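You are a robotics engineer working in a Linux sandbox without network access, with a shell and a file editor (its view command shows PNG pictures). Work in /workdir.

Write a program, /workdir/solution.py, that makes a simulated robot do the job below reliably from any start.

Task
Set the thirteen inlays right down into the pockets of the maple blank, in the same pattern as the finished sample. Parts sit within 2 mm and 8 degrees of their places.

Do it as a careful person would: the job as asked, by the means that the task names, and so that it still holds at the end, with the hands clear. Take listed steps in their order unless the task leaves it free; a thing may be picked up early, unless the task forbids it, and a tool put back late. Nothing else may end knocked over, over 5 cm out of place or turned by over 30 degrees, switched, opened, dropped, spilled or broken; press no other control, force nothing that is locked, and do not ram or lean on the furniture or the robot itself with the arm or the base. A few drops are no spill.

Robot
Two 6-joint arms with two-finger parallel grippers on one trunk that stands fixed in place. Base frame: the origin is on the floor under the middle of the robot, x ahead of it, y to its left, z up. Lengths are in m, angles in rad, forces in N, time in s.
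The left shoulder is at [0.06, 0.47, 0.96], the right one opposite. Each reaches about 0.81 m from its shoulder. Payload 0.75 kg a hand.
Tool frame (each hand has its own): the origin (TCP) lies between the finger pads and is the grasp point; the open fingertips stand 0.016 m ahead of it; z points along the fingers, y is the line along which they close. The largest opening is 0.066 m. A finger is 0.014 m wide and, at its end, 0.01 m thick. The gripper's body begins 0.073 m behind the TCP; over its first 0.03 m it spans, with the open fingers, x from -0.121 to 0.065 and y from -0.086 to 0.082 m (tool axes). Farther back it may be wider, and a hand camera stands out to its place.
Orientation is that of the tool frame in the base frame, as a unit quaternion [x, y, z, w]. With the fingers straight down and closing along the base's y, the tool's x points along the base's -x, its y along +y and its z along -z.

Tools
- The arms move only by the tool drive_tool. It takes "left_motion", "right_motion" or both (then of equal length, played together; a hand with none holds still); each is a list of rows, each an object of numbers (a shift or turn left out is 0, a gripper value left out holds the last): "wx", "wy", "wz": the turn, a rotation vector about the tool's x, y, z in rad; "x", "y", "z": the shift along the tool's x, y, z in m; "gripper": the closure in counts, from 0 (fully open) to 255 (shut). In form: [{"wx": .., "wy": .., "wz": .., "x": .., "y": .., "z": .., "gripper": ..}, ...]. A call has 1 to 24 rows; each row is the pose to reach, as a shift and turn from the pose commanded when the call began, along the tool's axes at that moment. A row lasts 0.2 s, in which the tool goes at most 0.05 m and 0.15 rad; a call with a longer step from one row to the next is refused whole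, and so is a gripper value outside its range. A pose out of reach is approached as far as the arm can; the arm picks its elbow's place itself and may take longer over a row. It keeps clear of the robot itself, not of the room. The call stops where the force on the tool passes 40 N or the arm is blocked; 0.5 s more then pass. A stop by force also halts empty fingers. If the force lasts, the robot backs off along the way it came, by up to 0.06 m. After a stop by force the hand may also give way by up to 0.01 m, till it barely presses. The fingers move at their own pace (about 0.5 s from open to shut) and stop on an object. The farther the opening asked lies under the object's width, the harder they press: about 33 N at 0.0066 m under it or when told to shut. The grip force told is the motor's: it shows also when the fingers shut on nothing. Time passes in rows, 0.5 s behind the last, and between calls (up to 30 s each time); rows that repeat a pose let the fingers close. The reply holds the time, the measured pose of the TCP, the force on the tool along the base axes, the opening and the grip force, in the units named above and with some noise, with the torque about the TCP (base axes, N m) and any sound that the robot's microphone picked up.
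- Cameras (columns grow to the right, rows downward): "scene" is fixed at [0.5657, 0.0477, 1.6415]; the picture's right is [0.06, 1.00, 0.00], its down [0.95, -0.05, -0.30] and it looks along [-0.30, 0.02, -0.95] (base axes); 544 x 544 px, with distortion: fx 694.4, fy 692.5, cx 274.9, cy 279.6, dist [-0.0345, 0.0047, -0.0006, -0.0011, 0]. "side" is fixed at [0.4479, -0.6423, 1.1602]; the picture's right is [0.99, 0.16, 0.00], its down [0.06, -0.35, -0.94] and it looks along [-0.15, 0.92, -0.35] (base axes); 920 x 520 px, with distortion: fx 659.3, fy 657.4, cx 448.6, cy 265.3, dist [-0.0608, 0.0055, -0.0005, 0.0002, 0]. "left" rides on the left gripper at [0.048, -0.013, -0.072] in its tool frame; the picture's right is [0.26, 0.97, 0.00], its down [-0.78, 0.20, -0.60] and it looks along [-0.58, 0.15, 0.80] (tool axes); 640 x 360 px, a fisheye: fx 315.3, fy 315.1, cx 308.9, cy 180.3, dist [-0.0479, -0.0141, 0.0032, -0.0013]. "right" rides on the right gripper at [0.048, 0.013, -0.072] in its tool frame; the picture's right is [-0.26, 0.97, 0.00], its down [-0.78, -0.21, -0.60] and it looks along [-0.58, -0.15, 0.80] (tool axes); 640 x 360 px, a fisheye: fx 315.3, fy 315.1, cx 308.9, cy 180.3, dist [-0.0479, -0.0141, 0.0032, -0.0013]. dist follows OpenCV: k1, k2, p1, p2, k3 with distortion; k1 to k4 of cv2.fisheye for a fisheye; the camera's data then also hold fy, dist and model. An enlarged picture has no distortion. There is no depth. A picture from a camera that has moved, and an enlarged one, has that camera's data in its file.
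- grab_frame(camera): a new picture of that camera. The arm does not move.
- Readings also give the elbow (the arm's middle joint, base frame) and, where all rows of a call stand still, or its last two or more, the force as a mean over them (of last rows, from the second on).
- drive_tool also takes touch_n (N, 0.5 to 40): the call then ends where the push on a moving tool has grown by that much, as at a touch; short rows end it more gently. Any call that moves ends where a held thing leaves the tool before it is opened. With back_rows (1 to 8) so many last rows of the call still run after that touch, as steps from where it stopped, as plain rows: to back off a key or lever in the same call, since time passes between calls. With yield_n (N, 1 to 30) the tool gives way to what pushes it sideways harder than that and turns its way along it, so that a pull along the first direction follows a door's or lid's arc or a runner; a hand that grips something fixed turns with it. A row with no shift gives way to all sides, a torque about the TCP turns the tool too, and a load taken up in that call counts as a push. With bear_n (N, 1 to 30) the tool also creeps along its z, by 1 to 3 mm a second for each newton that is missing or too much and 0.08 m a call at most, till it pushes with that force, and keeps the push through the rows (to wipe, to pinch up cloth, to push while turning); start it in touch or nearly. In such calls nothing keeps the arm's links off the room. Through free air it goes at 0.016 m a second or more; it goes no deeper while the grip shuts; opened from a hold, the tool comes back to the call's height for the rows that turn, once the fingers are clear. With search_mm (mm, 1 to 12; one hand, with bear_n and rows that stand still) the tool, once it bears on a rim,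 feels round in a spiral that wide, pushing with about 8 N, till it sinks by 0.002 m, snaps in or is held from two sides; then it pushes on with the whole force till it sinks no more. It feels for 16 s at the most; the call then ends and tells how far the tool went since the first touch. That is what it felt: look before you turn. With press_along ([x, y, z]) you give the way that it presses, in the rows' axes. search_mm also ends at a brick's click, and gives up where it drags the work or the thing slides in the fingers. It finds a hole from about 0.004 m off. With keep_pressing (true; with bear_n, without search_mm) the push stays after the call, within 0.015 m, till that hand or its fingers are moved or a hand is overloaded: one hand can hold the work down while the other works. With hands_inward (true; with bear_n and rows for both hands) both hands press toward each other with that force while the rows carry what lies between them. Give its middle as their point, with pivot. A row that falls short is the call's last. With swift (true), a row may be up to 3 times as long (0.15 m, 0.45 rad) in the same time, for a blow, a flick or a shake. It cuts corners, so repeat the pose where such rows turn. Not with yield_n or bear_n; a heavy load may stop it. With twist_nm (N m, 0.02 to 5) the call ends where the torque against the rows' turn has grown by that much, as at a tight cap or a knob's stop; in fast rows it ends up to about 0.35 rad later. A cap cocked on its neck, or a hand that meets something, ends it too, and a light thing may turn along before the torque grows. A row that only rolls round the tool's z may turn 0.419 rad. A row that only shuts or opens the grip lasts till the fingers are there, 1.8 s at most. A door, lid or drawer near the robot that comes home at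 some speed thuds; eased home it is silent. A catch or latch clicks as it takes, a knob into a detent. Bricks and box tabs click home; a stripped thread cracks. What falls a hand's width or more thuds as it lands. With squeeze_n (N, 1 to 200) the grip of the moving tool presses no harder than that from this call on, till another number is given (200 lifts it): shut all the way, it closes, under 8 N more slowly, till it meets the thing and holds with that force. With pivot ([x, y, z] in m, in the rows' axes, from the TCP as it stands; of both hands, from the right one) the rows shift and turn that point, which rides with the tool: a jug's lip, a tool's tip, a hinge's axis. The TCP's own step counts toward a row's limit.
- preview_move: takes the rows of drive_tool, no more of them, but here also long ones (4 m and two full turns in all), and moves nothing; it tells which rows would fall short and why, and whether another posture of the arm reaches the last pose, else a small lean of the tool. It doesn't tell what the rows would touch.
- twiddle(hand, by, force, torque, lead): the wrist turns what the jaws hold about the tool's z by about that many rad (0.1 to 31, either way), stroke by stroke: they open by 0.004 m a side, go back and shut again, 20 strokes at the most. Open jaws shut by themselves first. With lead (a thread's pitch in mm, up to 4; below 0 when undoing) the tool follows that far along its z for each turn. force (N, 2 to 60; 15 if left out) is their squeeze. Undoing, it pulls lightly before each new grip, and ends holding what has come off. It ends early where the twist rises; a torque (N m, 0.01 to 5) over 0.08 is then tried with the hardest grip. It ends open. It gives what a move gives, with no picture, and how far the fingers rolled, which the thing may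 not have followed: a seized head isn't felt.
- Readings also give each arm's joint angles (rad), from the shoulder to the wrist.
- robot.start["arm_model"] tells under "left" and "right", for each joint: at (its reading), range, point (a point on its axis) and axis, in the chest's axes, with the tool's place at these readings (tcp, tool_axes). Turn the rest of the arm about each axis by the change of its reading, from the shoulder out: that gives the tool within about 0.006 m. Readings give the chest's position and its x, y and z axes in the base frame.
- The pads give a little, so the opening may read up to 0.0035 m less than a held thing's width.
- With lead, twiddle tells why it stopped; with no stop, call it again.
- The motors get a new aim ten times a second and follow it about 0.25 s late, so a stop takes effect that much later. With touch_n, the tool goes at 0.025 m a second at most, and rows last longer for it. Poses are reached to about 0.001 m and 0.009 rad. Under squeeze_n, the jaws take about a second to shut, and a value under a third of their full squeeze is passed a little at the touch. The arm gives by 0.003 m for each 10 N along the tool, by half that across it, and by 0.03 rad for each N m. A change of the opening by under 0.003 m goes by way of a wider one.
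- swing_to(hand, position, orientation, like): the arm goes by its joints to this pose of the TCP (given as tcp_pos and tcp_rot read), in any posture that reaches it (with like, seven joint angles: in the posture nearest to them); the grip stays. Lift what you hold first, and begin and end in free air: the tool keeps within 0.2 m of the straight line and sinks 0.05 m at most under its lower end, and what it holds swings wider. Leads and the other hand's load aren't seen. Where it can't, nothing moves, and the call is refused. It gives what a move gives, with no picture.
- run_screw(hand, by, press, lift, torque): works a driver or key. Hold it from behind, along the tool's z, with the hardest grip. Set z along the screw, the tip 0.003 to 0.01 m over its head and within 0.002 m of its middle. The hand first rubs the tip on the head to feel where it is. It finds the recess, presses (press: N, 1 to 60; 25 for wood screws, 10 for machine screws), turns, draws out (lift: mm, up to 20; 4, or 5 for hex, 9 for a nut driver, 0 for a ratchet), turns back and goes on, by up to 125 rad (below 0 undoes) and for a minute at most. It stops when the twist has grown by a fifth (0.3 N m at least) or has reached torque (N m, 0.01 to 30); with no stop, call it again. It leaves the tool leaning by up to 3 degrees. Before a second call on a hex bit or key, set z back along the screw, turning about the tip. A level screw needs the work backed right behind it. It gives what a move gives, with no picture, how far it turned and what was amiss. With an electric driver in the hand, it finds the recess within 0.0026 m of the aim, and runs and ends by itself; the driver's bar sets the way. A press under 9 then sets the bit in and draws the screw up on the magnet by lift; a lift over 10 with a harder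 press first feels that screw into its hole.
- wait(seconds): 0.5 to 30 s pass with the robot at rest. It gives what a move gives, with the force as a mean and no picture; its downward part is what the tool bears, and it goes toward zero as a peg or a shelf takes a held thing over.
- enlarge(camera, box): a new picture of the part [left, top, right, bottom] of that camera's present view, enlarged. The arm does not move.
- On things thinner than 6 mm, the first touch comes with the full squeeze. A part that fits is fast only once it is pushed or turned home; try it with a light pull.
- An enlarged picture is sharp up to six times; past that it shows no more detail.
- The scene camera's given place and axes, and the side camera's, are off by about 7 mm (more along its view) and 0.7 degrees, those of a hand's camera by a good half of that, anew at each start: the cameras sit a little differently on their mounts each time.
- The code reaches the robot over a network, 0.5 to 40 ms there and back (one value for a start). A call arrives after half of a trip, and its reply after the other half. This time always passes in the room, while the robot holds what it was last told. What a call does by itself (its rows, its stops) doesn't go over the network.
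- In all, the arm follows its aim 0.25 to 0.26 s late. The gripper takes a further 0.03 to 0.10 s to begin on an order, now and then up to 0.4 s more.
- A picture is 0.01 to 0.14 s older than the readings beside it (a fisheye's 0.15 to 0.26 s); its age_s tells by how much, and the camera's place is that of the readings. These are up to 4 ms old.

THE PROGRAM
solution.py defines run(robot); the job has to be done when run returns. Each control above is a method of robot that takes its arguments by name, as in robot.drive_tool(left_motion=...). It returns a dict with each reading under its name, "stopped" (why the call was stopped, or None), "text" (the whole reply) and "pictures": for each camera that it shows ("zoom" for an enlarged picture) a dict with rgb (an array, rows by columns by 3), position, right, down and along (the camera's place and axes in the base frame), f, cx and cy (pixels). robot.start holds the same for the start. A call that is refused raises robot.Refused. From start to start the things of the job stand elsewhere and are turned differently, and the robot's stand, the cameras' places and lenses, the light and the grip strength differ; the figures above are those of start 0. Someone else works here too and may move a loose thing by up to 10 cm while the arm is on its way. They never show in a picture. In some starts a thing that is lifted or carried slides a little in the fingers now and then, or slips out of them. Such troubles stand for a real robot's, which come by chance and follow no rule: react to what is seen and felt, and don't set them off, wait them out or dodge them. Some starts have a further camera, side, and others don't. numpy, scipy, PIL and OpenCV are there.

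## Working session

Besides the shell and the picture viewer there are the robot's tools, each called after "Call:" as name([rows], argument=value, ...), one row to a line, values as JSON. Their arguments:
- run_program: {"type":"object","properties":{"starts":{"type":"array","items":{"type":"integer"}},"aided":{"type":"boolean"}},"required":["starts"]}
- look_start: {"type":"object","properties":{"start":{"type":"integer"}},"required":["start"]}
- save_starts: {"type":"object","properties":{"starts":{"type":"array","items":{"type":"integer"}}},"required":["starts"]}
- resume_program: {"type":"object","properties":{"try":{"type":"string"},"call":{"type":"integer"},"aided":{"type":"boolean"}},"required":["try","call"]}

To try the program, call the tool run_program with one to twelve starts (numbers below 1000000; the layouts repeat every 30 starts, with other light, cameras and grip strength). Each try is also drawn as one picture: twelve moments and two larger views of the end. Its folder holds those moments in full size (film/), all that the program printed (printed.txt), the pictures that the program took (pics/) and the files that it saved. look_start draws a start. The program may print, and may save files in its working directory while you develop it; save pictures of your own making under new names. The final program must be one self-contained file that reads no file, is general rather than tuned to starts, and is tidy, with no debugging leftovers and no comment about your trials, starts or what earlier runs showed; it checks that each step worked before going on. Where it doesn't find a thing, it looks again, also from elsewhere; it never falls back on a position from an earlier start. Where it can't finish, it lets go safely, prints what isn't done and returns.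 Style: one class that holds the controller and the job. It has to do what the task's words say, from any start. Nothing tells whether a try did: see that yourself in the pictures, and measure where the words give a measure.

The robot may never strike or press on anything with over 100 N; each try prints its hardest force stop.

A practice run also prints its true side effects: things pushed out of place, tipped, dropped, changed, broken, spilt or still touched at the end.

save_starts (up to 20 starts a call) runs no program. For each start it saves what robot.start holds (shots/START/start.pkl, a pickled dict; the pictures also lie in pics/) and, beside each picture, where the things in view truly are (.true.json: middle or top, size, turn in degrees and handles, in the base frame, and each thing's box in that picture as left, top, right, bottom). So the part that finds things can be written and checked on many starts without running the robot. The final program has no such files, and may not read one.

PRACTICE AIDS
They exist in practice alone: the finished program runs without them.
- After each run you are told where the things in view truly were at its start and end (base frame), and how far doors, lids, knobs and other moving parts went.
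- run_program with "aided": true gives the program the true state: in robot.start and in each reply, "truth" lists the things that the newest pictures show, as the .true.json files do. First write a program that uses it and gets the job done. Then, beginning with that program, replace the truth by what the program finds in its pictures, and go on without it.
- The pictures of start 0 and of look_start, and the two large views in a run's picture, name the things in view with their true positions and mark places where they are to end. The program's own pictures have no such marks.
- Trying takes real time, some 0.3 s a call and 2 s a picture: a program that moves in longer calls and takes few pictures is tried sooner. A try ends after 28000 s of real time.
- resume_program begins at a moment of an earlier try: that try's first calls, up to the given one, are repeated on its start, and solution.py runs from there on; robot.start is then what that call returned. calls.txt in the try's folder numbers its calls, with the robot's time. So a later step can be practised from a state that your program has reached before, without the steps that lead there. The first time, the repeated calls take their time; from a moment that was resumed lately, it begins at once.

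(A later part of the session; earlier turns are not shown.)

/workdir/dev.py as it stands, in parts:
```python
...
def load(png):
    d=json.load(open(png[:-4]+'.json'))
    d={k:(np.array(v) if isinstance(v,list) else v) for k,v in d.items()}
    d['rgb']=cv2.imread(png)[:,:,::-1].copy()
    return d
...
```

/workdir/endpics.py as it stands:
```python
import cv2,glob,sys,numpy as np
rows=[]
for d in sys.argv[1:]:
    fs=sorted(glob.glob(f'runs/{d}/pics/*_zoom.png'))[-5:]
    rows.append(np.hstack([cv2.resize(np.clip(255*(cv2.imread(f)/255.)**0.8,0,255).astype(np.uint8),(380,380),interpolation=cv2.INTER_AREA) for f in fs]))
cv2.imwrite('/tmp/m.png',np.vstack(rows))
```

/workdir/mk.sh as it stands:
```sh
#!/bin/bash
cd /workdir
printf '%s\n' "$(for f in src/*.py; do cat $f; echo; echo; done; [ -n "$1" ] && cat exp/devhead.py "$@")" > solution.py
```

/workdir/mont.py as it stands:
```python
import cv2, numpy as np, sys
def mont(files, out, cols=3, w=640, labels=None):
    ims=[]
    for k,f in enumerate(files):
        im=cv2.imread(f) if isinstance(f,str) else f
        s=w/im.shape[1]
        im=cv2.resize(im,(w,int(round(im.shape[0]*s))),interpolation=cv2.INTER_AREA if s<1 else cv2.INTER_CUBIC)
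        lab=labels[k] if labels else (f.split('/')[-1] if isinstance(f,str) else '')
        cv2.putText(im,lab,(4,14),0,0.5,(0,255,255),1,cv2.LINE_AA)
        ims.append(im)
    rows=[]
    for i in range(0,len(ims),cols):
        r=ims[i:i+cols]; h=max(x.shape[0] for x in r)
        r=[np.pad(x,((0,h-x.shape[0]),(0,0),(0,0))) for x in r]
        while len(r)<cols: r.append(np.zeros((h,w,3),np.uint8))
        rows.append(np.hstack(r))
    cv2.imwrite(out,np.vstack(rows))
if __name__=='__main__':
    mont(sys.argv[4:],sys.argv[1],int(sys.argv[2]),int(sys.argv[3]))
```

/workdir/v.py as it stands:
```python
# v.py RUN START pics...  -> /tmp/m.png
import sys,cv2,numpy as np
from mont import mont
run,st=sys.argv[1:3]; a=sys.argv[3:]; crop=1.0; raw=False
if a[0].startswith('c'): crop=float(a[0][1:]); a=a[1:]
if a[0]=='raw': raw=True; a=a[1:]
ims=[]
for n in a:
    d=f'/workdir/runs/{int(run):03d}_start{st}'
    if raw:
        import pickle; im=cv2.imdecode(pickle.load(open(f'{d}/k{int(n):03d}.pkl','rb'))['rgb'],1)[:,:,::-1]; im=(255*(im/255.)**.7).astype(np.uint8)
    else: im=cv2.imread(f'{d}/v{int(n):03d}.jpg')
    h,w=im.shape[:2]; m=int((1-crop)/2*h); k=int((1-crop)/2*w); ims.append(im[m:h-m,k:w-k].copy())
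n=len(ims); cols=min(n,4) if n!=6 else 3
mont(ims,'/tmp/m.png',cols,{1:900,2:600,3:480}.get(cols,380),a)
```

```bash
cd /workdir; cat > cl.py <<'EOF'
import pickle,numpy as np,sys
np.set_printoptions(precision=3,suppress=True,linewidth=200)
f=open(f'/workdir/runs/{int(sys.argv[1]):03d}_start{sys.argv[2]}/calls.pkl','rb')
while True:
    try: d=pickle.load(f)
    except EOFError: break
    if int(sys.argv[3])<=d['n']<=int(sys.argv[4]): print(d['n'],d['who'][1:3],d['q'],d['cmd0'],d['hand'][:3,3],d['o'],len(d['rows'] or []),d['stopped'])
EOF
python3 cl.py 30 318 205 216; python3 v.py 30 298 80 81 82; cp /tmp/m.png /tmp/m1.png; python3 v.py 30 294 97 98 101; python3 - <<'EOF'
import cv2,numpy as np
cv2.imwrite('/tmp/m.png',np.vstack([cv2.imread('/tmp/m1.png'),cv2.imread('/tmp/m.png')]))
EOF
```

```text
205 ['travel', 'insert'] [0.731 0.492 1.609 0.077 1.051 0.119] [0.679 0.484 1.891 0.416 0.827 1.227] [ 0.389 -0.155  0.829] 0.014 24 None
206 ['travel', 'insert'] [ 0.822  0.778  1.171 -0.321  1.3   -1.206] [0.738 0.476 1.616 0.071 1.034 0.116] [ 0.458 -0.136  0.815] 0.014 24 None
207 ['travel', 'insert'] [ 0.827  0.789  1.176 -0.33   1.288 -1.199] [ 0.821  0.766  1.178 -0.33   1.285 -1.2  ] [ 0.457 -0.136  0.808] 0.014 3 None
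209 ['settle', 'insert'] [ 0.782  0.581  1.562 -0.26   0.777 -2.334] [ 0.831  0.779  1.191 -0.332  1.271 -1.193] [ 0.456 -0.13   0.808] 0.014 24 None
210 ['settle', 'insert'] [ 0.717  0.553  1.616 -0.031  0.682 -3.063] [ 0.773  0.55   1.585 -0.26   0.75  -2.338] [ 0.456 -0.13   0.809] 0.014 24 None
211 ['settle', 'insert'] [ 0.717  0.553  1.618 -0.047  0.679 -3.06 ] [0.622 0.59  1.549 0.284 0.785 2.307] [ 0.457 -0.132  0.809] 0.014 22 None
212 ['withdraw', 'free_hands'] [ 0.728  0.55   1.62  -0.068  0.675 -3.058] [ 0.715  0.552  1.617 -0.028  0.683 -2.871] [ 0.456 -0.129  0.81 ] 0.014 6 None
213 ['travel', 'set_down'] [ 0.782  0.55   1.543  0.052  0.798 -1.592] [ 0.732  0.515  1.621 -0.065  0.664 -3.063] [ 0.427 -0.094  0.827] 0.014 24 None
214 ['travel', 'set_down'] [0.836 0.623 1.405 0.187 0.923 0.012] [ 0.79   0.537  1.53   0.057  0.784 -1.585] [ 0.398 -0.049  0.828] 0.014 24 None
215 ['travel', 'set_down'] [0.878 0.726 1.232 0.318 1.061 1.614] [0.842 0.615 1.387 0.191 0.917 0.016] [ 0.37  -0.005  0.827] 0.014 24 None
216 ['travel', 'set_down'] [0.883 0.883 1.152 0.332 1.063 1.749] [0.886 0.713 1.22  0.324 1.05  1.617] [ 0.366 -0.001  0.765] 0.014 8 None
```

View /tmp/m.png

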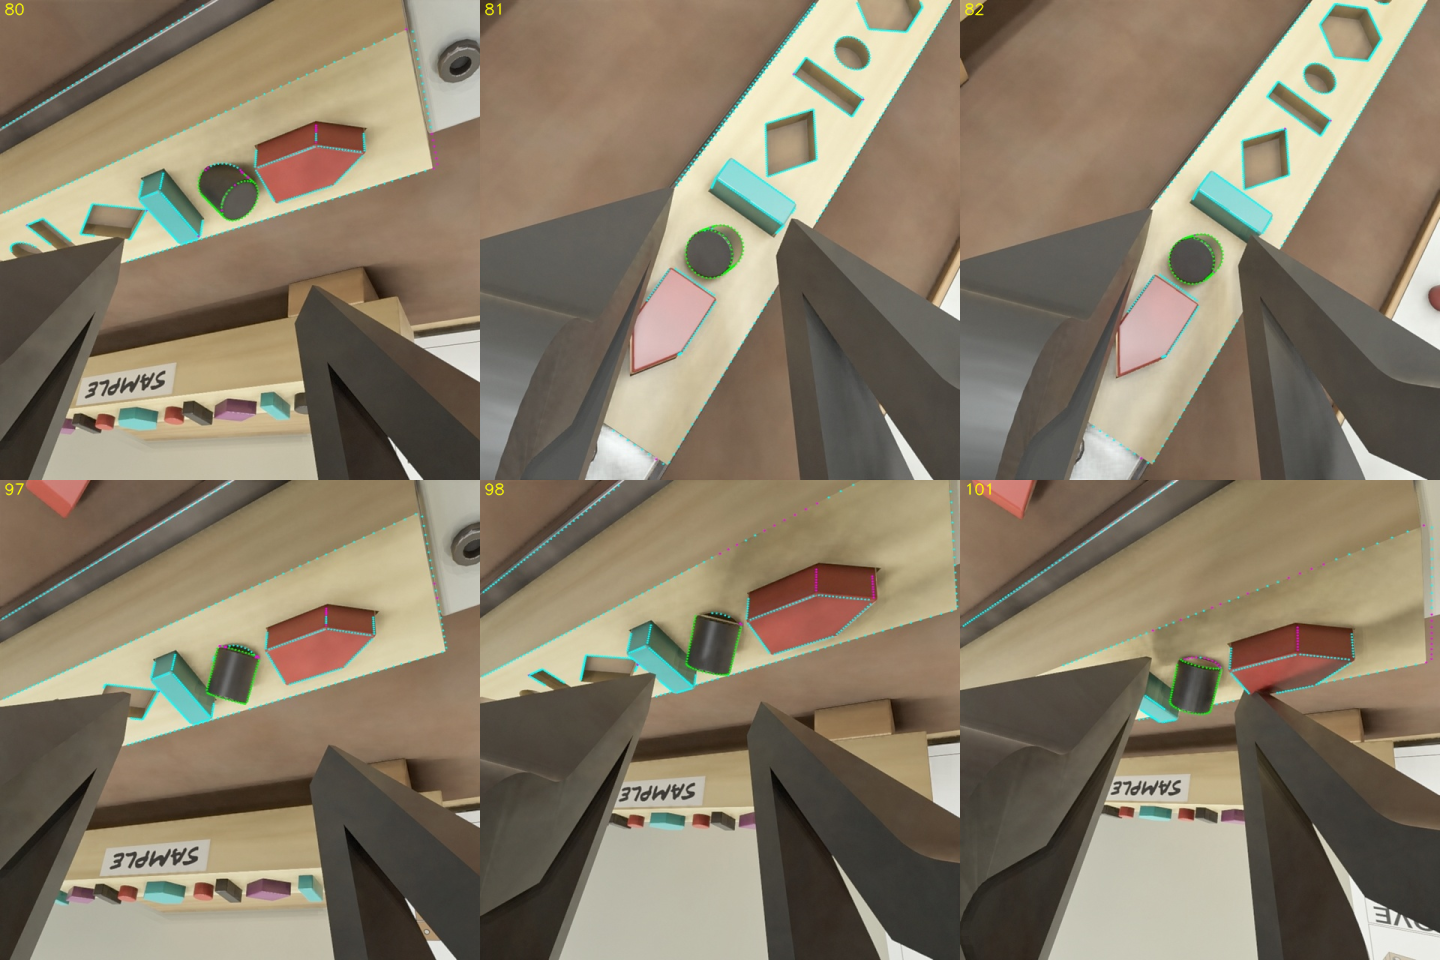

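```bash
cd /workdir; cp -r src src_030; ./mk.sh exp/none.py; python3 lint.py; awk 'length>120' src/*.py; rm -rf runs/020_* runs/021_* runs/024_*
```

```text
unused local faces in frustum
unused local keep in some
unused local step in flat_edges
unused local size in find_inlays
unused local hand in fingers
unused local opening in fingers
unused local overlap in grasps_for
unused local shape in way_in
unused local aim in way_in
unused local self in seated
unused local without in room
unused local grip in send
unused local origin in send
unused local top in travel
unused local self in widest_opening
unused local maps in widest_opening
unused local hand in widest_opening
unused local ahead in view
unused local inlay in forget
unused local kind in candidates
unused local known in lacking
unused local maps in best_hand
unused local tolls in best_hand
unused local width in best_hand
unused local extra in best_hand
unused local cost in resting_places
unused local tips in resting_places
unused local attitude in resting_places
unused local yaws in resting_places
unused local self in seat_goals
unused local shape in seat_goals
unused local axis in seat_goals
unused local sign in seat_goals
unused local goals in clearing
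unused local cost in order_pockets
unused local self in open_pockets
unused local tried in choose_hook
unused local away in choose_hook
unused local self in note
unused local s in _
unused local target in _
unused local width in _
unused local s in _
unused local p in _
unused local a in _
unused local k in _
unused local p in _
unused local inlay in _
unused local a in _
unused local k in _
unused local s in _
unused local o in _
unused local s in _
unused local arm in _
unused local spot in _
unused local information in _
unused local s in _
unused local arm in _
unused local a in _
unused local k in _
unused local o in _
unused local o in _
unused local s in _
unused local a in _
unused local s in _
unused local o in _
unused local k in _
unused local pocket in _
unused local reach in _
unused local s in _
unused local o in _
unused local o in _
unused local s in _
unused local arm in _
unused local hand in _
unused local depths in _
unused local drag in _
unused local o in _
unused local o in _
unused local s in _
unused local o in _
unused local p in _
unused local o in _
unused local s in note
unused local s in _
unused globals ['FINGER_SECTIONS', 'PAD_THICKNESS', 'POCKET_PLAY', '_', 'attitudes', 'functools', 'grasps_for', 'hooks_for', 'os', 'run', 'taper']
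unknown attrs set() unused {'run', '__init__'}
long lines [(2199, 134), (2203, 208), (2206, 158), (2219, 321), (2221, 147), (2223, 130), (2244, 134), (2248, 238), (2255, 128), (2261, 322), (2266, 198), (2274, 211), (2277, 178), (2279, 240), (2285, 341), (2304, 285)]
```

Call:
run_program(starts=[330,331,332,333,334,335,336,337,338,339,340,341])

```text
start 330: the program ran to its end; ended at 951 s after 460 calls; force stops 0; side effects: none; picture: runs/031_start330/film.png
truly, at the start (base frame, m): red arrow inlay middle [0.491, 0.116, 0.753], turned -89.0 degrees; black dot inlay middle [0.428, 0.087, 0.753], turned 86.0 degrees; teal bar inlay middle [0.497, -0.044, 0.752], turned 111.0 degrees; purple diamond inlay middle [0.428, -0.069, 0.753], turned 100.0 degrees; black bar inlay middle [0.373, 0.195, 0.746], turned 6.0 degrees; red dot inlay middle [0.473, 0.061, 0.753], turned 91.0 degrees; teal lozenge inlay middle [0.366, 0.012, 0.746], turned -81.0 degrees; red dot inlay middle [0.473, -0.095, 0.753], turned 82.0 degrees; black bar inlay middle [0.378, -0.107, 0.746], turned 76.0 degrees; purple diamond inlay middle [0.391, 0.118, 0.746], turned -174.0 degrees; teal bar inlay middle [0.473, 0.009, 0.753], turned -10.0 degrees; black dot inlay middle [0.415, -0.027, 0.753], turned 159.0 degrees; red arrow inlay middle [0.505, 0.219, 0.747], turned 112.0 degrees; felt-topped inlay board middle [0.451, 0.035, 0.743], turned -90.0 degrees; pocketed maple blank middle [0.553, 0.035, 0.764], turned -90.0 degrees; green cue tip middle [0.412, 0.319, 0.761], turned -90.0 degrees
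truly, at the end (base frame, m): red arrow inlay middle [0.554, -0.105, 0.789], turned -90.0 degrees; black dot inlay middle [0.553, 0.148, 0.789], turned 57.0 degrees; teal bar inlay middle [0.554, -0.062, 0.789], turned 90.0 degrees; purple diamond inlay middle [0.553, 0.106, 0.789], turned 90.0 degrees; black bar inlay middle [0.553, 0.081, 0.789], turned -90.0 degrees; red dot inlay middle [0.553, 0.064, 0.789], turned -11.0 degrees; teal lozenge inlay middle [0.553, 0.035, 0.789], turned -90.0 degrees; red dot inlay middle [0.553, 0.006, 0.789], turned 54.0 degrees; black bar inlay middle [0.553, -0.011, 0.789], turned 90.0 degrees; purple diamond inlay middle [0.553, -0.037, 0.789], turned -90.0 degrees; teal bar inlay middle [0.553, 0.131, 0.789], turned 90.0 degrees; black dot inlay middle [0.554, -0.079, 0.789], turned 123.0 degrees; red arrow inlay middle [0.553, 0.174, 0.789], turned 90.0 degrees; blue cue tip middle [0.412, 0.373, 0.761], turned -90.0 degrees; black cue tip middle [0.412, 0.427, 0.761], turned -90.0 degrees; green cue tip middle [0.412, 0.319, 0.761], turned -90.0 degrees
All thirteen inlays are set.

start 331: the program ran to its end; ended at 903 s after 436 calls; force stops 0; side effects: none; picture: runs/031_start331/film.png
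truly, at the start (base frame, m): red arrow inlay middle [0.473, 0.113, 0.753], turned -101.0 degrees; black dot inlay middle [0.428, 0.087, 0.753], turned 86.0 degrees; teal bar inlay middle [0.477, -0.066, 0.753], turned -95.0 degrees; purple diamond inlay middle [0.428, -0.069, 0.753], turned 100.0 degrees; black bar inlay middle [0.381, 0.236, 0.746], turned 95.0 degrees; red dot inlay middle [0.473, 0.061, 0.753], turned 91.0 degrees; teal lozenge inlay middle [0.381, 0.008, 0.746], turned 118.0 degrees; red dot inlay middle [0.49, -0.14, 0.753], turned -156.0 degrees; black bar inlay middle [0.392, -0.106, 0.746], turned 171.0 degrees; purple diamond inlay middle [0.428, 0.139, 0.753], turned 96.0 degrees; teal bar inlay middle [0.473, 0.009, 0.753], turned -10.0 degrees; black dot inlay middle [0.428, -0.017, 0.753], turned 87.0 degrees; red arrow inlay middle [0.467, 0.206, 0.753], turned -162.0 degrees; felt-topped inlay board middle [0.451, 0.035, 0.743], turned -90.0 degrees; pocketed maple blank middle [0.553, 0.035, 0.764], turned -90.0 degrees; green cue tip middle [0.412, 0.319, 0.761], turned -90.0 degrees
truly, at the end (base frame, m): red arrow inlay middle [0.554, -0.104, 0.789], turned -90.0 degrees; black dot inlay middle [0.553, 0.15, 0.789], turned -160.0 degrees; teal bar inlay middle [0.554, -0.06, 0.789], turned -90.0 degrees; purple diamond inlay middle [0.554, -0.036, 0.789], turned 91.0 degrees; black bar inlay middle [0.554, 0.082, 0.789], turned -90.0 degrees; red dot inlay middle [0.554, 0.065, 0.789], turned 102.0 degrees; teal lozenge inlay middle [0.554, 0.036, 0.789], turned 90.0 degrees; red dot inlay middle [0.554, 0.007, 0.789], turned 176.0 degrees; black bar inlay middle [0.554, -0.01, 0.789], turned 90.0 degrees; purple diamond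 inlay middle [0.554, 0.108, 0.789], turned 90.0 degrees; teal bar inlay middle [0.554, 0.132, 0.789], turned 90.0 degrees; black dot inlay middle [0.554, -0.077, 0.789], turned 44.0 degrees; red arrow inlay middle [0.553, 0.176, 0.789], turned 90.0 degrees; blue cue tip middle [0.412, 0.373, 0.761], turned -90.0 degrees; black cue tip middle [0.412, 0.427, 0.761], turned -90.0 degrees; green cue tip middle [0.412, 0.319, 0.761], turned -90.0 degrees
All thirteen inlays are set.

start 332: the program ran to its end; ended at 952 s after 446 calls; force stops 0; side effects: none; picture: runs/031_start332/film.png
truly, at the start (base frame, m): red arrow inlay middle [0.499, 0.054, 0.751], turned -6.0 degrees; black dot inlay middle [0.428, 0.037, 0.753], turned 86.0 degrees; teal bar inlay middle [0.473, -0.093, 0.753], turned 3.0 degrees; purple diamond inlay middle [0.428, -0.119, 0.753], turned 100.0 degrees; black bar inlay middle [0.367, 0.131, 0.746], turned 153.0 degrees; red dot inlay middle [0.502, 0.087, 0.746], turned -2.0 degrees; teal lozenge inlay middle [0.405, -0.021, 0.752], turned -53.0 degrees; red dot inlay middle [0.503, -0.164, 0.746], turned -26.0 degrees; black bar inlay middle [0.377, -0.095, 0.746], turned -162.0 degrees; purple diamond inlay middle [0.363, 0.085, 0.746], turned 60.0 degrees; teal bar inlay middle [0.473, -0.041, 0.753], turned -10.0 degrees; black dot inlay middle [0.428, -0.067, 0.753], turned 87.0 degrees; red arrow inlay middle [0.473, 0.152, 0.753], turned -30.0 degrees; felt-topped inlay board middle [0.451, -0.015, 0.743], turned -90.0 degrees; pocketed maple blank middle [0.553, -0.015, 0.764], turned -90.0 degrees; green cue tip middle [0.412, 0.269, 0.761], turned -90.0 degrees
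truly, at the end (base frame, m): red arrow inlay middle [0.553, -0.155, 0.789], turned -90.0 degrees; black dot inlay middle [0.553, 0.098, 0.789], turned 133.0 degrees; teal bar inlay middle [0.553, -0.111, 0.789], turned -90.0 degrees; purple diamond inlay middle [0.553, -0.086, 0.789], turned 90.0 degrees; black bar inlay middle [0.553, 0.031, 0.789], turned 90.0 degrees; red dot inlay middle [0.553, 0.014, 0.789], turned -106.0 degrees; teal lozenge inlay middle [0.553, -0.015, 0.789], turned 90.0 degrees; red dot inlay middle [0.553, -0.044, 0.789], turned 92.0 degrees; black bar inlay middle [0.553, -0.061, 0.789], turned 90.0 degrees; purple diamond inlay middle [0.553, 0.056, 0.789], turned 90.0 degrees; teal bar inlay middle [0.553, 0.081, 0.789], turned -90.0 degrees; black dot inlay middle [0.553, -0.128, 0.789], turned -161.0 degrees; red arrow inlay middle [0.553, 0.124, 0.789], turned 90.0 degrees; brown cue tip middle [0.412, 0.431, 0.761], turned -90.0 degrees; green cue tip middle [0.412, 0.269, 0.761], turned -90.0 degrees; tip parts board middle [0.462, 0.35, 0.748], turned -90.0 degrees
All thirteen inlays are set.

start 333: the program ran to its end; ended at 1399 s after 650 calls; force stops 0; side effects: none; picture: runs/031_start333/film.png
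truly, at the start (base frame, m): red arrow inlay middle [0.533, 0.115, 0.753], turned -102.0 degrees; black dot inlay middle [0.448, 0.035, 0.746], turned 171.0 degrees; teal bar inlay middle [0.531, -0.041, 0.753], turned 2.0 degrees; purple diamond inlay middle [0.485, -0.066, 0.753], turned 99.0 degrees; black bar inlay middle [0.489, 0.194, 0.753], turned -7.0 degrees; red dot inlay middle [0.517, 0.076, 0.753], turned -131.0 degrees; teal lozenge inlay middle [0.487, 0.038, 0.753], turned -83.0 degrees; red dot inlay middle [0.509, -0.112, 0.753], turned 122.0 degrees; black bar inlay middle [0.437, -0.067, 0.746], turned -70.0 degrees; purple diamond inlay middle [0.488, 0.142, 0.753], turned 95.0 degrees; teal bar inlay middle [0.531, 0.011, 0.753], turned -11.0 degrees; black dot inlay middle [0.476, -0.019, 0.753], turned -50.0 degrees; red arrow inlay middle [0.549, 0.166, 0.753], turned -112.0 degrees; green cue tip middle [0.462, 0.319, 0.761], turned -90.0 degrees; white ferrule middle [0.51, 0.319, 0.759], turned -90.0 degrees; orange tip clamp middle [0.56, 0.319, 0.773], turned -90.0 degrees
truly, at the end (base frame, m): red arrow inlay middle [0.603, -0.105, 0.789], turned -90.0 degrees; black dot inlay middle [0.603, 0.148, 0.789], turned 120.0 degrees; teal bar inlay middle [0.603, -0.062, 0.789], turned -90.0 degrees; purple diamond inlay middle [0.603, -0.037, 0.789], turned 91.0 degrees; black bar inlay middle [0.603, 0.081, 0.789], turned -90.0 degrees; red dot inlay middle [0.603, 0.064, 0.789], turned -116.0 degrees; teal lozenge inlay middle [0.603, 0.035, 0.789], turned -91.0 degrees; red dot inlay middle [0.603, 0.006, 0.789], turned 76.0 degrees; black bar inlay middle [0.602, -0.012, 0.789], turned -90.0 degrees; purple diamond inlay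 middle [0.603, 0.107, 0.789], turned 90.0 degrees; teal bar inlay middle [0.603, 0.131, 0.789], turned -90.0 degrees; black dot inlay middle [0.602, -0.078, 0.789], turned -166.0 degrees; red arrow inlay middle [0.603, 0.175, 0.789], turned 90.0 degrees; blue cue tip middle [0.462, 0.373, 0.761], turned -90.0 degrees; black cue tip middle [0.462, 0.427, 0.761], turned -90.0 degrees; green cue tip middle [0.462, 0.319, 0.761], turned -90.0 degrees
M45 the red arrow is not where it was seen
M182 the black dot does not sit in its pocket
M508 the red arrow does not sit in its pocket
All thirteen inlays are set.

start 334: the program ran to its end; ended at 896 s after 412 calls; force stops 0; side effects: none; picture: runs/031_start334/film.png
truly, at the start (base frame, m): red arrow inlay middle [0.434, 0.118, 0.753], turned -48.0 degrees; black dot inlay middle [0.388, 0.097, 0.753], turned 104.0 degrees; teal bar inlay middle [0.423, -0.043, 0.753], turned 3.0 degrees; purple diamond inlay middle [0.378, -0.069, 0.753], turned 100.0 degrees; black bar inlay middle [0.385, 0.206, 0.753], turned -79.0 degrees; red dot inlay middle [0.554, 0.03, 0.746], turned 145.0 degrees; teal lozenge inlay middle [0.35, 0.034, 0.75], turned -38.0 degrees; red dot inlay middle [0.427, -0.117, 0.753], turned 11.0 degrees; black bar inlay middle [0.331, -0.071, 0.746], turned 105.0 degrees; purple diamond inlay middle [0.378, 0.139, 0.753], turned 96.0 degrees; teal bar inlay middle [0.423, 0.009, 0.753], turned -10.0 degrees; black dot inlay middle [0.365, -0.028, 0.753], turned 70.0 degrees; red arrow inlay middle [0.46, 0.203, 0.747], turned 87.0 degrees; green cue tip middle [0.362, 0.319, 0.761], turned -90.0 degrees; orange tip clamp middle [0.46, 0.319, 0.773], turned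 -90.0 degrees; white ferrule middle [0.41, 0.319, 0.759], turned -90.0 degrees
truly, at the end (base frame, m): red arrow inlay middle [0.503, -0.105, 0.789], turned -90.0 degrees; black dot inlay middle [0.503, 0.148, 0.789], turned 145.0 degrees; teal bar inlay middle [0.503, -0.061, 0.789], turned -90.0 degrees; purple diamond inlay middle [0.503, -0.037, 0.789], turned 90.0 degrees; black bar inlay middle [0.503, 0.081, 0.789], turned -90.0 degrees; red dot inlay middle [0.503, 0.064, 0.789], turned 66.0 degrees; teal lozenge inlay middle [0.503, 0.035, 0.789], turned 90.0 degrees; red dot inlay middle [0.503, 0.006, 0.789], turned 34.0 degrees; black bar inlay middle [0.503, -0.012, 0.789], turned -89.0 degrees; purple diamond inlay middle [0.503, 0.106, 0.789], turned 90.0 degrees; teal bar inlay middle [0.503, 0.131, 0.789], turned 89.0 degrees; black dot inlay middle [0.503, -0.078, 0.789], turned -10.0 degrees; red arrow inlay middle [0.503, 0.175, 0.789], turned 90.0 degrees; blue cue tip middle [0.362, 0.373, 0.761], turned -90.0 degrees; black cue tip middle [0.362, 0.427, 0.761], turned -90.0 degrees; green cue tip middle [0.362, 0.319, 0.761], turned -90.0 degrees
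M172 the right arm stopped: stopped in row 24 (right hand): the held thing left the tool; the commanded pose is now the measured one
All thirteen inlays are set.

start 335: the program ran to its end; ended at 936 s after 444 calls; force stops 0; side effects: none; picture: runs/031_start335/film.png
truly, at the start (base frame, m): red arrow inlay middle [0.473, 0.013, 0.753], turned -101.0 degrees; black dot inlay middle [0.432, 0.011, 0.753], turned 42.0 degrees; teal bar inlay middle [0.499, -0.138, 0.751], turned 64.0 degrees; purple diamond inlay middle [0.428, -0.169, 0.753], turned 100.0 degrees; black bar inlay middle [0.422, 0.102, 0.753], turned 48.0 degrees; red dot inlay middle [0.61, -0.15, 0.746], turned 16.0 degrees; teal lozenge inlay middle [0.403, -0.079, 0.751], turned 33.0 degrees; red dot inlay middle [0.473, -0.195, 0.753], turned 82.0 degrees; black bar inlay middle [0.446, -0.253, 0.751], turned 159.0 degrees; purple diamond inlay middle [0.385, 0.014, 0.746], turned -68.0 degrees; teal bar inlay middle [0.473, -0.091, 0.753], turned -10.0 degrees; black dot inlay middle [0.428, -0.117, 0.753], turned 87.0 degrees; red arrow inlay middle [0.484, 0.121, 0.752], turned -68.0 degrees; green cue tip middle [0.412, 0.219, 0.761], turned -90.0 degrees; white ferrule middle [0.46, 0.219, 0.759], turned -90.0 degrees; blue cue tip middle [0.412, 0.273, 0.761], turned -90.0 degrees
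truly, at the end (base frame, m): red arrow inlay middle [0.553, -0.205, 0.789], turned -90.0 degrees; black dot inlay middle [0.553, 0.048, 0.789], turned -58.0 degrees; teal bar inlay middle [0.553, -0.161, 0.789], turned 90.0 degrees; purple diamond inlay middle [0.553, -0.137, 0.789], turned 91.0 degrees; black bar inlay middle [0.553, -0.019, 0.789], turned 91.0 degrees; red dot inlay middle [0.553, -0.036, 0.789], turned 91.0 degrees; teal lozenge inlay middle [0.553, -0.065, 0.789], turned -90.0 degrees; red dot inlay middle [0.553, -0.094, 0.789], turned -85.0 degrees; black bar inlay middle [0.553, -0.111, 0.789], turned -90.0 degrees; purple diamond inlay middle [0.553, 0.006, 0.789], turned -90.0 degrees; teal bar inlay middle [0.553, 0.031, 0.789], turned 90.0 degrees; black dot inlay middle [0.553, -0.179, 0.789], turned -147.0 degrees; red arrow inlay middle [0.553, 0.074, 0.789], turned 91.0 degrees; brown cue tip middle [0.412, 0.381, 0.761], turned -90.0 degrees; black cue tip middle [0.412, 0.327, 0.761], turned -90.0 degrees; blue cue tip middle [0.412, 0.273, 0.761], turned -90.0 degrees
M174 the purple diamond is not where it was seen
All thirteen inlays are set.

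start 336: the program ran to its end; ended at 971 s after 457 calls; force stops 0; side effects: none; picture: runs/031_start336/film.png
truly, at the start (base frame, m): red arrow inlay middle [0.432, 0.117, 0.753], turned -99.0 degrees; black dot inlay middle [0.372, 0.094, 0.753], turned 168.0 degrees; teal bar inlay middle [0.437, -0.039, 0.753], turned 5.0 degrees; purple diamond inlay middle [0.366, -0.06, 0.748], turned 85.0 degrees; black bar inlay middle [0.338, 0.22, 0.746], turned -157.0 degrees; red dot inlay middle [0.434, 0.065, 0.753], turned 93.0 degrees; teal lozenge inlay middle [0.332, 0.043, 0.746], turned 45.0 degrees; red dot inlay middle [0.439, -0.091, 0.753], turned 84.0 degrees; black bar inlay middle [0.351, -0.161, 0.746], turned 23.0 degrees; purple diamond inlay middle [0.386, 0.142, 0.753], turned 98.0 degrees; teal bar inlay middle [0.435, 0.013, 0.753], turned -8.0 degrees; black dot inlay middle [0.391, -0.014, 0.753], turned 89.0 degrees; red arrow inlay middle [0.43, 0.169, 0.753], turned -84.0 degrees; orange tip clamp middle [0.46, 0.319, 0.773], turned -90.0 degrees; orange tip clamp middle [0.46, 0.373, 0.773], turned -90.0 degrees; white ferrule middle [0.41, 0.319, 0.759], turned -90.0 degrees
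truly, at the end (base frame, m): red arrow inlay middle [0.503, -0.105, 0.789], turned -90.0 degrees; black dot inlay middle [0.503, 0.148, 0.789], turned -163.0 degrees; teal bar inlay middle [0.503, -0.062, 0.789], turned -90.0 degrees; purple diamond inlay middle [0.503, -0.036, 0.789], turned 90.0 degrees; black bar inlay middle [0.503, 0.081, 0.789], turned 90.0 degrees; red dot inlay middle [0.503, 0.064, 0.789], turned 109.0 degrees; teal lozenge inlay middle [0.503, 0.035, 0.789], turned 90.0 degrees; red dot inlay middle [0.503, 0.006, 0.789], turned 168.0 degrees; black bar inlay middle [0.503, -0.012, 0.789], turned 90.0 degrees; purple diamond inlay middle [0.503, 0.106, 0.789], turned 90.0 degrees; teal bar inlay middle [0.503, 0.131, 0.789], turned 90.0 degrees; black dot inlay middle [0.503, -0.079, 0.789], turned 43.0 degrees; red arrow inlay middle [0.503, 0.175, 0.789], turned 90.0 degrees; blue cue tip middle [0.362, 0.373, 0.761], turned -90.0 degrees; black cue tip middle [0.362, 0.427, 0.761], turned -90.0 degrees; green cue tip middle [0.362, 0.319, 0.761], turned -90.0 degrees
All thirteen inlays are set.

start 337: the program ran to its end; ended at 1009 s after 471 calls; force stops 0; side effects: none; picture: runs/031_start337/film.png
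truly, at the start (base frame, m): red arrow inlay middle [0.523, 0.063, 0.753], turned -101.0 degrees; black dot inlay middle [0.492, 0.046, 0.753], turned 133.0 degrees; teal bar inlay middle [0.527, -0.112, 0.753], turned -134.0 degrees; purple diamond inlay middle [0.478, -0.119, 0.753], turned 100.0 degrees; black bar inlay middle [0.425, 0.175, 0.746], turned -95.0 degrees; red dot inlay middle [0.523, 0.011, 0.753], turned 91.0 degrees; teal lozenge inlay middle [0.421, -0.008, 0.746], turned -57.0 degrees; red dot inlay middle [0.523, -0.145, 0.753], turned 82.0 degrees; black bar inlay middle [0.437, -0.214, 0.746], turned -160.0 degrees; purple diamond inlay middle [0.418, 0.069, 0.746], turned -48.0 degrees; teal bar inlay middle [0.523, -0.041, 0.753], turned -10.0 degrees; black dot inlay middle [0.445, -0.069, 0.746], turned -86.0 degrees; red arrow inlay middle [0.523, 0.115, 0.753], turned -86.0 degrees; green cue tip middle [0.462, 0.269, 0.761], turned -90.0 degrees; blue cue tip middle [0.462, 0.323, 0.761], turned -90.0 degrees; white ferrule middle [0.51, 0.269, 0.759], turned -90.0 degrees
truly, at the end (base frame, m): red arrow inlay middle [0.602, -0.155, 0.789], turned -90.0 degrees; black dot inlay middle [0.603, 0.098, 0.789], turned 166.0 degrees; teal bar inlay middle [0.602, -0.111, 0.789], turned -90.0 degrees; purple diamond inlay middle [0.602, -0.086, 0.789], turned 90.0 degrees; black bar inlay middle [0.603, 0.031, 0.789], turned -90.0 degrees; red dot inlay middle [0.603, 0.014, 0.789], turned 41.0 degrees; teal lozenge inlay middle [0.603, -0.015, 0.789], turned -90.0 degrees; red dot inlay middle [0.602, -0.044, 0.789], turned 41.0 degrees; black bar inlay middle [0.602, -0.061, 0.789], turned 90.0 degrees; purple diamond inlay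 middle [0.603, 0.056, 0.789], turned -90.0 degrees; teal bar inlay middle [0.603, 0.081, 0.789], turned 90.0 degrees; black dot inlay middle [0.602, -0.129, 0.789], turned 33.0 degrees; red arrow inlay middle [0.603, 0.124, 0.789], turned 90.0 degrees; black cue tip middle [0.462, 0.377, 0.761], turned -90.0 degrees; brown cue tip middle [0.462, 0.431, 0.761], turned -90.0 degrees; blue cue tip middle [0.462, 0.323, 0.761], turned -90.0 degrees
M309 the teal bar is not where it was seen
All thirteen inlays are set.

start 338: the program ran to its end; ended at 1423 s after 687 calls; force stops 0; side effects: none; picture: runs/031_start338/film.png
truly, at the start (base frame, m): red arrow inlay middle [0.545, 0.031, 0.753], turned 10.0 degrees; black dot inlay middle [0.491, -0.04, 0.753], turned 87.0 degrees; teal bar inlay middle [0.539, -0.169, 0.753], turned 4.0 degrees; purple diamond inlay middle [0.489, -0.18, 0.753], turned 23.0 degrees; black bar inlay middle [0.416, 0.034, 0.746], turned 38.0 degrees; red dot inlay middle [0.536, -0.065, 0.753], turned 92.0 degrees; teal lozenge inlay middle [0.431, -0.032, 0.746], turned -82.0 degrees; red dot inlay middle [0.54, -0.221, 0.753], turned 83.0 degrees; black bar inlay middle [0.438, -0.241, 0.746], turned -76.0 degrees; purple diamond inlay middle [0.476, 0.13, 0.746], turned 100.0 degrees; teal bar inlay middle [0.538, -0.117, 0.753], turned -9.0 degrees; black dot inlay middle [0.493, -0.144, 0.753], turned 88.0 degrees; red arrow inlay middle [0.529, 0.105, 0.747], turned 139.0 degrees; green cue tip middle [0.462, 0.219, 0.761], turned -90.0 degrees; blue cue tip middle [0.462, 0.273, 0.761], turned -90.0 degrees; white ferrule middle [0.51, 0.219, 0.759], turned -90.0 degrees
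truly, at the end (base frame, m): red arrow inlay middle [0.603, -0.205, 0.789], turned -90.0 degrees; black dot inlay middle [0.602, 0.049, 0.789], turned 125.0 degrees; teal bar inlay middle [0.603, -0.161, 0.789], turned -90.0 degrees; purple diamond inlay middle [0.603, -0.136, 0.789], turned 90.0 degrees; black bar inlay middle [0.602, -0.019, 0.789], turned -91.0 degrees; red dot inlay middle [0.602, -0.036, 0.789], turned 136.0 degrees; teal lozenge inlay middle [0.602, -0.065, 0.789], turned -89.0 degrees; red dot inlay middle [0.603, -0.094, 0.789], turned 51.0 degrees; black bar inlay middle [0.602, -0.111, 0.789], turned 90.0 degrees; purple diamond inlay middle [0.602, 0.006, 0.789], turned 91.0 degrees; teal bar inlay middle [0.602, 0.031, 0.789], turned 90.0 degrees; black dot inlay middle [0.602, -0.179, 0.789], turned 5.0 degrees; red arrow inlay middle [0.602, 0.075, 0.789], turned 90.0 degrees; brown cue tip middle [0.462, 0.381, 0.761], turned -90.0 degrees; black cue tip middle [0.462, 0.327, 0.761], turned -90.0 degrees; blue cue tip middle [0.462, 0.273, 0.761], turned -90.0 degrees
M361 the black bar does not go into its pocket
M445 the red dot does not sit in its pocket
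All thirteen inlays are set.

start 339: the program ran to its end; ended at 1055 s after 479 calls; force stops 0; side effects: none; picture: runs/031_start339/film.png
truly, at the start (base frame, m): red arrow inlay middle [0.473, 0.063, 0.753], turned -101.0 degrees; black dot inlay middle [0.432, 0.054, 0.753], turned 24.0 degrees; teal bar inlay middle [0.465, -0.113, 0.753], turned -105.0 degrees; purple diamond inlay middle [0.372, -0.107, 0.746], turned -3.0 degrees; black bar inlay middle [0.379, 0.127, 0.746], turned 141.0 degrees; red dot inlay middle [0.451, 0.016, 0.753], turned -36.0 degrees; teal lozenge inlay middle [0.404, 0.004, 0.751], turned 122.0 degrees; red dot inlay middle [0.473, -0.145, 0.753], turned 82.0 degrees; black bar inlay middle [0.435, -0.192, 0.753], turned -78.0 degrees; purple diamond inlay middle [0.428, 0.089, 0.753], turned 96.0 degrees; teal bar inlay middle [0.473, -0.041, 0.753], turned -10.0 degrees; black dot inlay middle [0.38, -0.074, 0.746], turned -134.0 degrees; red arrow inlay middle [0.473, 0.115, 0.753], turned -86.0 degrees; felt-topped inlay board middle [0.451, -0.015, 0.743], turned -90.0 degrees; green cue tip middle [0.412, 0.269, 0.761], turned -90.0 degrees; white ferrule middle [0.46, 0.269, 0.759], turned -90.0 degrees
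truly, at the end (base frame, m): red arrow inlay middle [0.553, -0.155, 0.789], turned -89.0 degrees; black dot inlay middle [0.553, 0.098, 0.789], turned -87.0 degrees; teal bar inlay middle [0.553, -0.111, 0.789], turned 90.0 degrees; purple diamond inlay middle [0.553, -0.086, 0.789], turned 90.0 degrees; black bar inlay middle [0.553, 0.031, 0.789], turned 90.0 degrees; red dot inlay middle [0.553, 0.014, 0.789], turned -93.0 degrees; teal lozenge inlay middle [0.553, -0.015, 0.789], turned -90.0 degrees; red dot inlay middle [0.553, -0.044, 0.789], turned 168.0 degrees; black bar inlay middle [0.553, -0.061, 0.789], turned 90.0 degrees; purple diamond inlay middle [0.553, 0.056, 0.789], turned 90.0 degrees; teal bar inlay middle [0.553, 0.081, 0.789], turned 90.0 degrees; black dot inlay middle [0.553, -0.129, 0.789], turned 11.0 degrees; red arrow inlay middle [0.553, 0.125, 0.789], turned 90.0 degrees; black cue tip middle [0.412, 0.377, 0.761], turned -90.0 degrees; brown cue tip middle [0.412, 0.431, 0.761], turned -90.0 degrees; blue cue tip middle [0.412, 0.323, 0.761], turned -90.0 degrees
M167 the black bar does not sit in its pocket
All thirteen inlays are set.

start 340: the program ran to its end; ended at 1243 s after 587 calls; force stops 0; side effects: none; picture: runs/031_start340/film.png
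truly, at the start (base frame, m): red arrow inlay middle [0.508, 0.102, 0.753], turned -101.0 degrees; black dot inlay middle [0.457, 0.09, 0.753], turned -103.0 degrees; teal bar inlay middle [0.507, -0.054, 0.753], turned 3.0 degrees; purple diamond inlay middle [0.462, -0.079, 0.753], turned 100.0 degrees; black bar inlay middle [0.49, 0.223, 0.746], turned -77.0 degrees; red dot inlay middle [0.508, 0.05, 0.753], turned 91.0 degrees; teal lozenge inlay middle [0.436, 0.028, 0.751], turned -54.0 degrees; red dot inlay middle [0.518, -0.126, 0.753], turned 85.0 degrees; black bar inlay middle [0.434, -0.133, 0.75], turned 91.0 degrees; purple diamond inlay middle [0.464, 0.129, 0.753], turned 96.0 degrees; teal bar inlay middle [0.508, -0.002, 0.753], turned -10.0 degrees; black dot inlay middle [0.462, -0.027, 0.753], turned 87.0 degrees; red arrow inlay middle [0.509, 0.154, 0.753], turned -86.0 degrees; green cue tip middle [0.462, 0.319, 0.761], turned -90.0 degrees; white ferrule middle [0.51, 0.319, 0.759], turned -90.0 degrees; blue cue tip middle [0.462, 0.373, 0.761], turned -90.0 degrees
truly, at the end (base frame, m): 
M216 the black bar does not sit in its pocket
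M243 the right arm stopped: stopped in row 1 (right hand): the held thing left the tool; the commanded pose is now the measured one
All thirteen inlays are set.

start 341: the program ran to its end; ended at 949 s after 419 calls; force stops 0; side effects: none; picture: runs/031_start341/film.png
truly, at the start (base frame, m): red arrow inlay middle [0.441, -0.044, 0.753], turned -8.0 degrees; black dot inlay middle [0.375, -0.074, 0.753], turned 81.0 degrees; teal bar inlay middle [0.424, -0.195, 0.753], turned 87.0 degrees; purple diamond inlay middle [0.361, -0.229, 0.753], turned 95.0 degrees; black bar inlay middle [0.385, 0.03, 0.753], turned -11.0 degrees; red dot inlay middle [0.429, -0.09, 0.753], turned -79.0 degrees; teal lozenge inlay middle [0.37, -0.126, 0.753], turned -87.0 degrees; red dot inlay middle [0.403, -0.259, 0.753], turned 77.0 degrees; black bar inlay middle [0.331, -0.299, 0.752], turned 91.0 degrees; purple diamond inlay middle [0.391, -0.038, 0.753], turned -33.0 degrees; teal bar inlay middle [0.413, -0.156, 0.753], turned -15.0 degrees; black dot inlay middle [0.38, -0.183, 0.753], turned -43.0 degrees; red arrow inlay middle [0.425, 0.058, 0.751], turned -151.0 degrees; felt-topped inlay board middle [0.393, -0.128, 0.743], turned -95.0 degrees; pocketed maple blank middle [0.503, -0.115, 0.764], turned -90.0 degrees; green cue tip middle [0.362, 0.169, 0.761], turned -90.0 degrees
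truly, at the end (base frame, m): red arrow inlay middle [0.503, -0.255, 0.789], turned -90.0 degrees; black dot inlay middle [0.503, -0.001, 0.789], turned 30.0 degrees; teal bar inlay middle [0.503, -0.211, 0.789], turned 90.0 degrees; purple diamond inlay middle [0.503, -0.186, 0.789], turned -90.0 degrees; black bar inlay middle [0.503, -0.069, 0.789], turned -90.0 degrees; red dot inlay middle [0.503, -0.086, 0.789], turned -144.0 degrees; teal lozenge inlay middle [0.503, -0.115, 0.789], turned -90.0 degrees; red dot inlay middle [0.503, -0.144, 0.789], turned 56.0 degrees; black bar inlay middle [0.503, -0.161, 0.789], turned -90.0 degrees; purple diamond inlay middle [0.503, -0.044, 0.789], turned -90.0 degrees; teal bar inlay middle [0.503, -0.018, 0.789], turned 90.0 degrees; black dot inlay middle [0.503, -0.229, 0.789], turned -75.0 degrees; red arrow inlay middle [0.503, 0.025, 0.789], turned 90.0 degrees; brown cue tip middle [0.362, 0.331, 0.761], turned -90.0 degrees; black cue tip middle [0.362, 0.277, 0.761], turned -90.0 degrees; white ferrule middle [0.41, 0.331, 0.759], turned -90.0 degrees
M204 the teal lozenge is not under the hand
All thirteen inlays are set.
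```

```bash
cd /workdir && ./mk.sh && wc solution.py && awk 'length>120' solution.py | head; grep -n -i -E "debug|trial|start [0-9]|run 0|TODO|imwrite|open\(|pickle|truth" solution.py | head -20; ls
```

```text
  2186  14530 119034 solution.py
bcand.py
bench.py
blist.py
bview.py
cands.log
cands.pkl
cands.py
cl.py
col.pkl
dev.py
drops.py
dry.py
dry2.py
dry3.py
ds.pkl
ds.py
ed.py
endpics.py
exp
final_026.py
hard.py
held_ds.pkl
held_ds.py
held_ev.pkl
held_ev.py
ins.py
judge.pkl
kin.py
layouts.pkl
lg.sh
lint.py
mc.py
mc2.py
mc3.py
mk.sh
mont.py
outs.py
picks.py
pics
res.py
runs
shots
slid.py
solution.py
spill.pkl
spill.py
src
src_023
src_025
src_026
src_028
src_030
src_old
src_old2
src_old3
start0
strays.pkl
stuck.py
stuck2.py
t1.py
t10.py
t11.py
t12.py
t13.py
t14.py
t15.py
t16.py
t17.py
t18.py
t19.py
t2.py
t20.py
t21.py
t22.py
t23.py
t24.py
t25.py
t26.py
t27.py
t28.py
t29.py
t3.py
t30.py
t31.py
t32.py
t33.py
t34.py
t35.py
t36.py
t37.py
t38.py
t39.py
t4.py
t40.py
t42.py
t43.py
t5.py
t50.py
t51.py
t52.py
t52b.py
t53.py
t54.py
t6.py
t7.py
t8.py
t9.py
tune.py
tune2.py
tune3.py
tune4.py
tune5.py
v.py
```

```bash
cd /workdir && python3 endpics.py 031_start340
```

```text
(no output)
```

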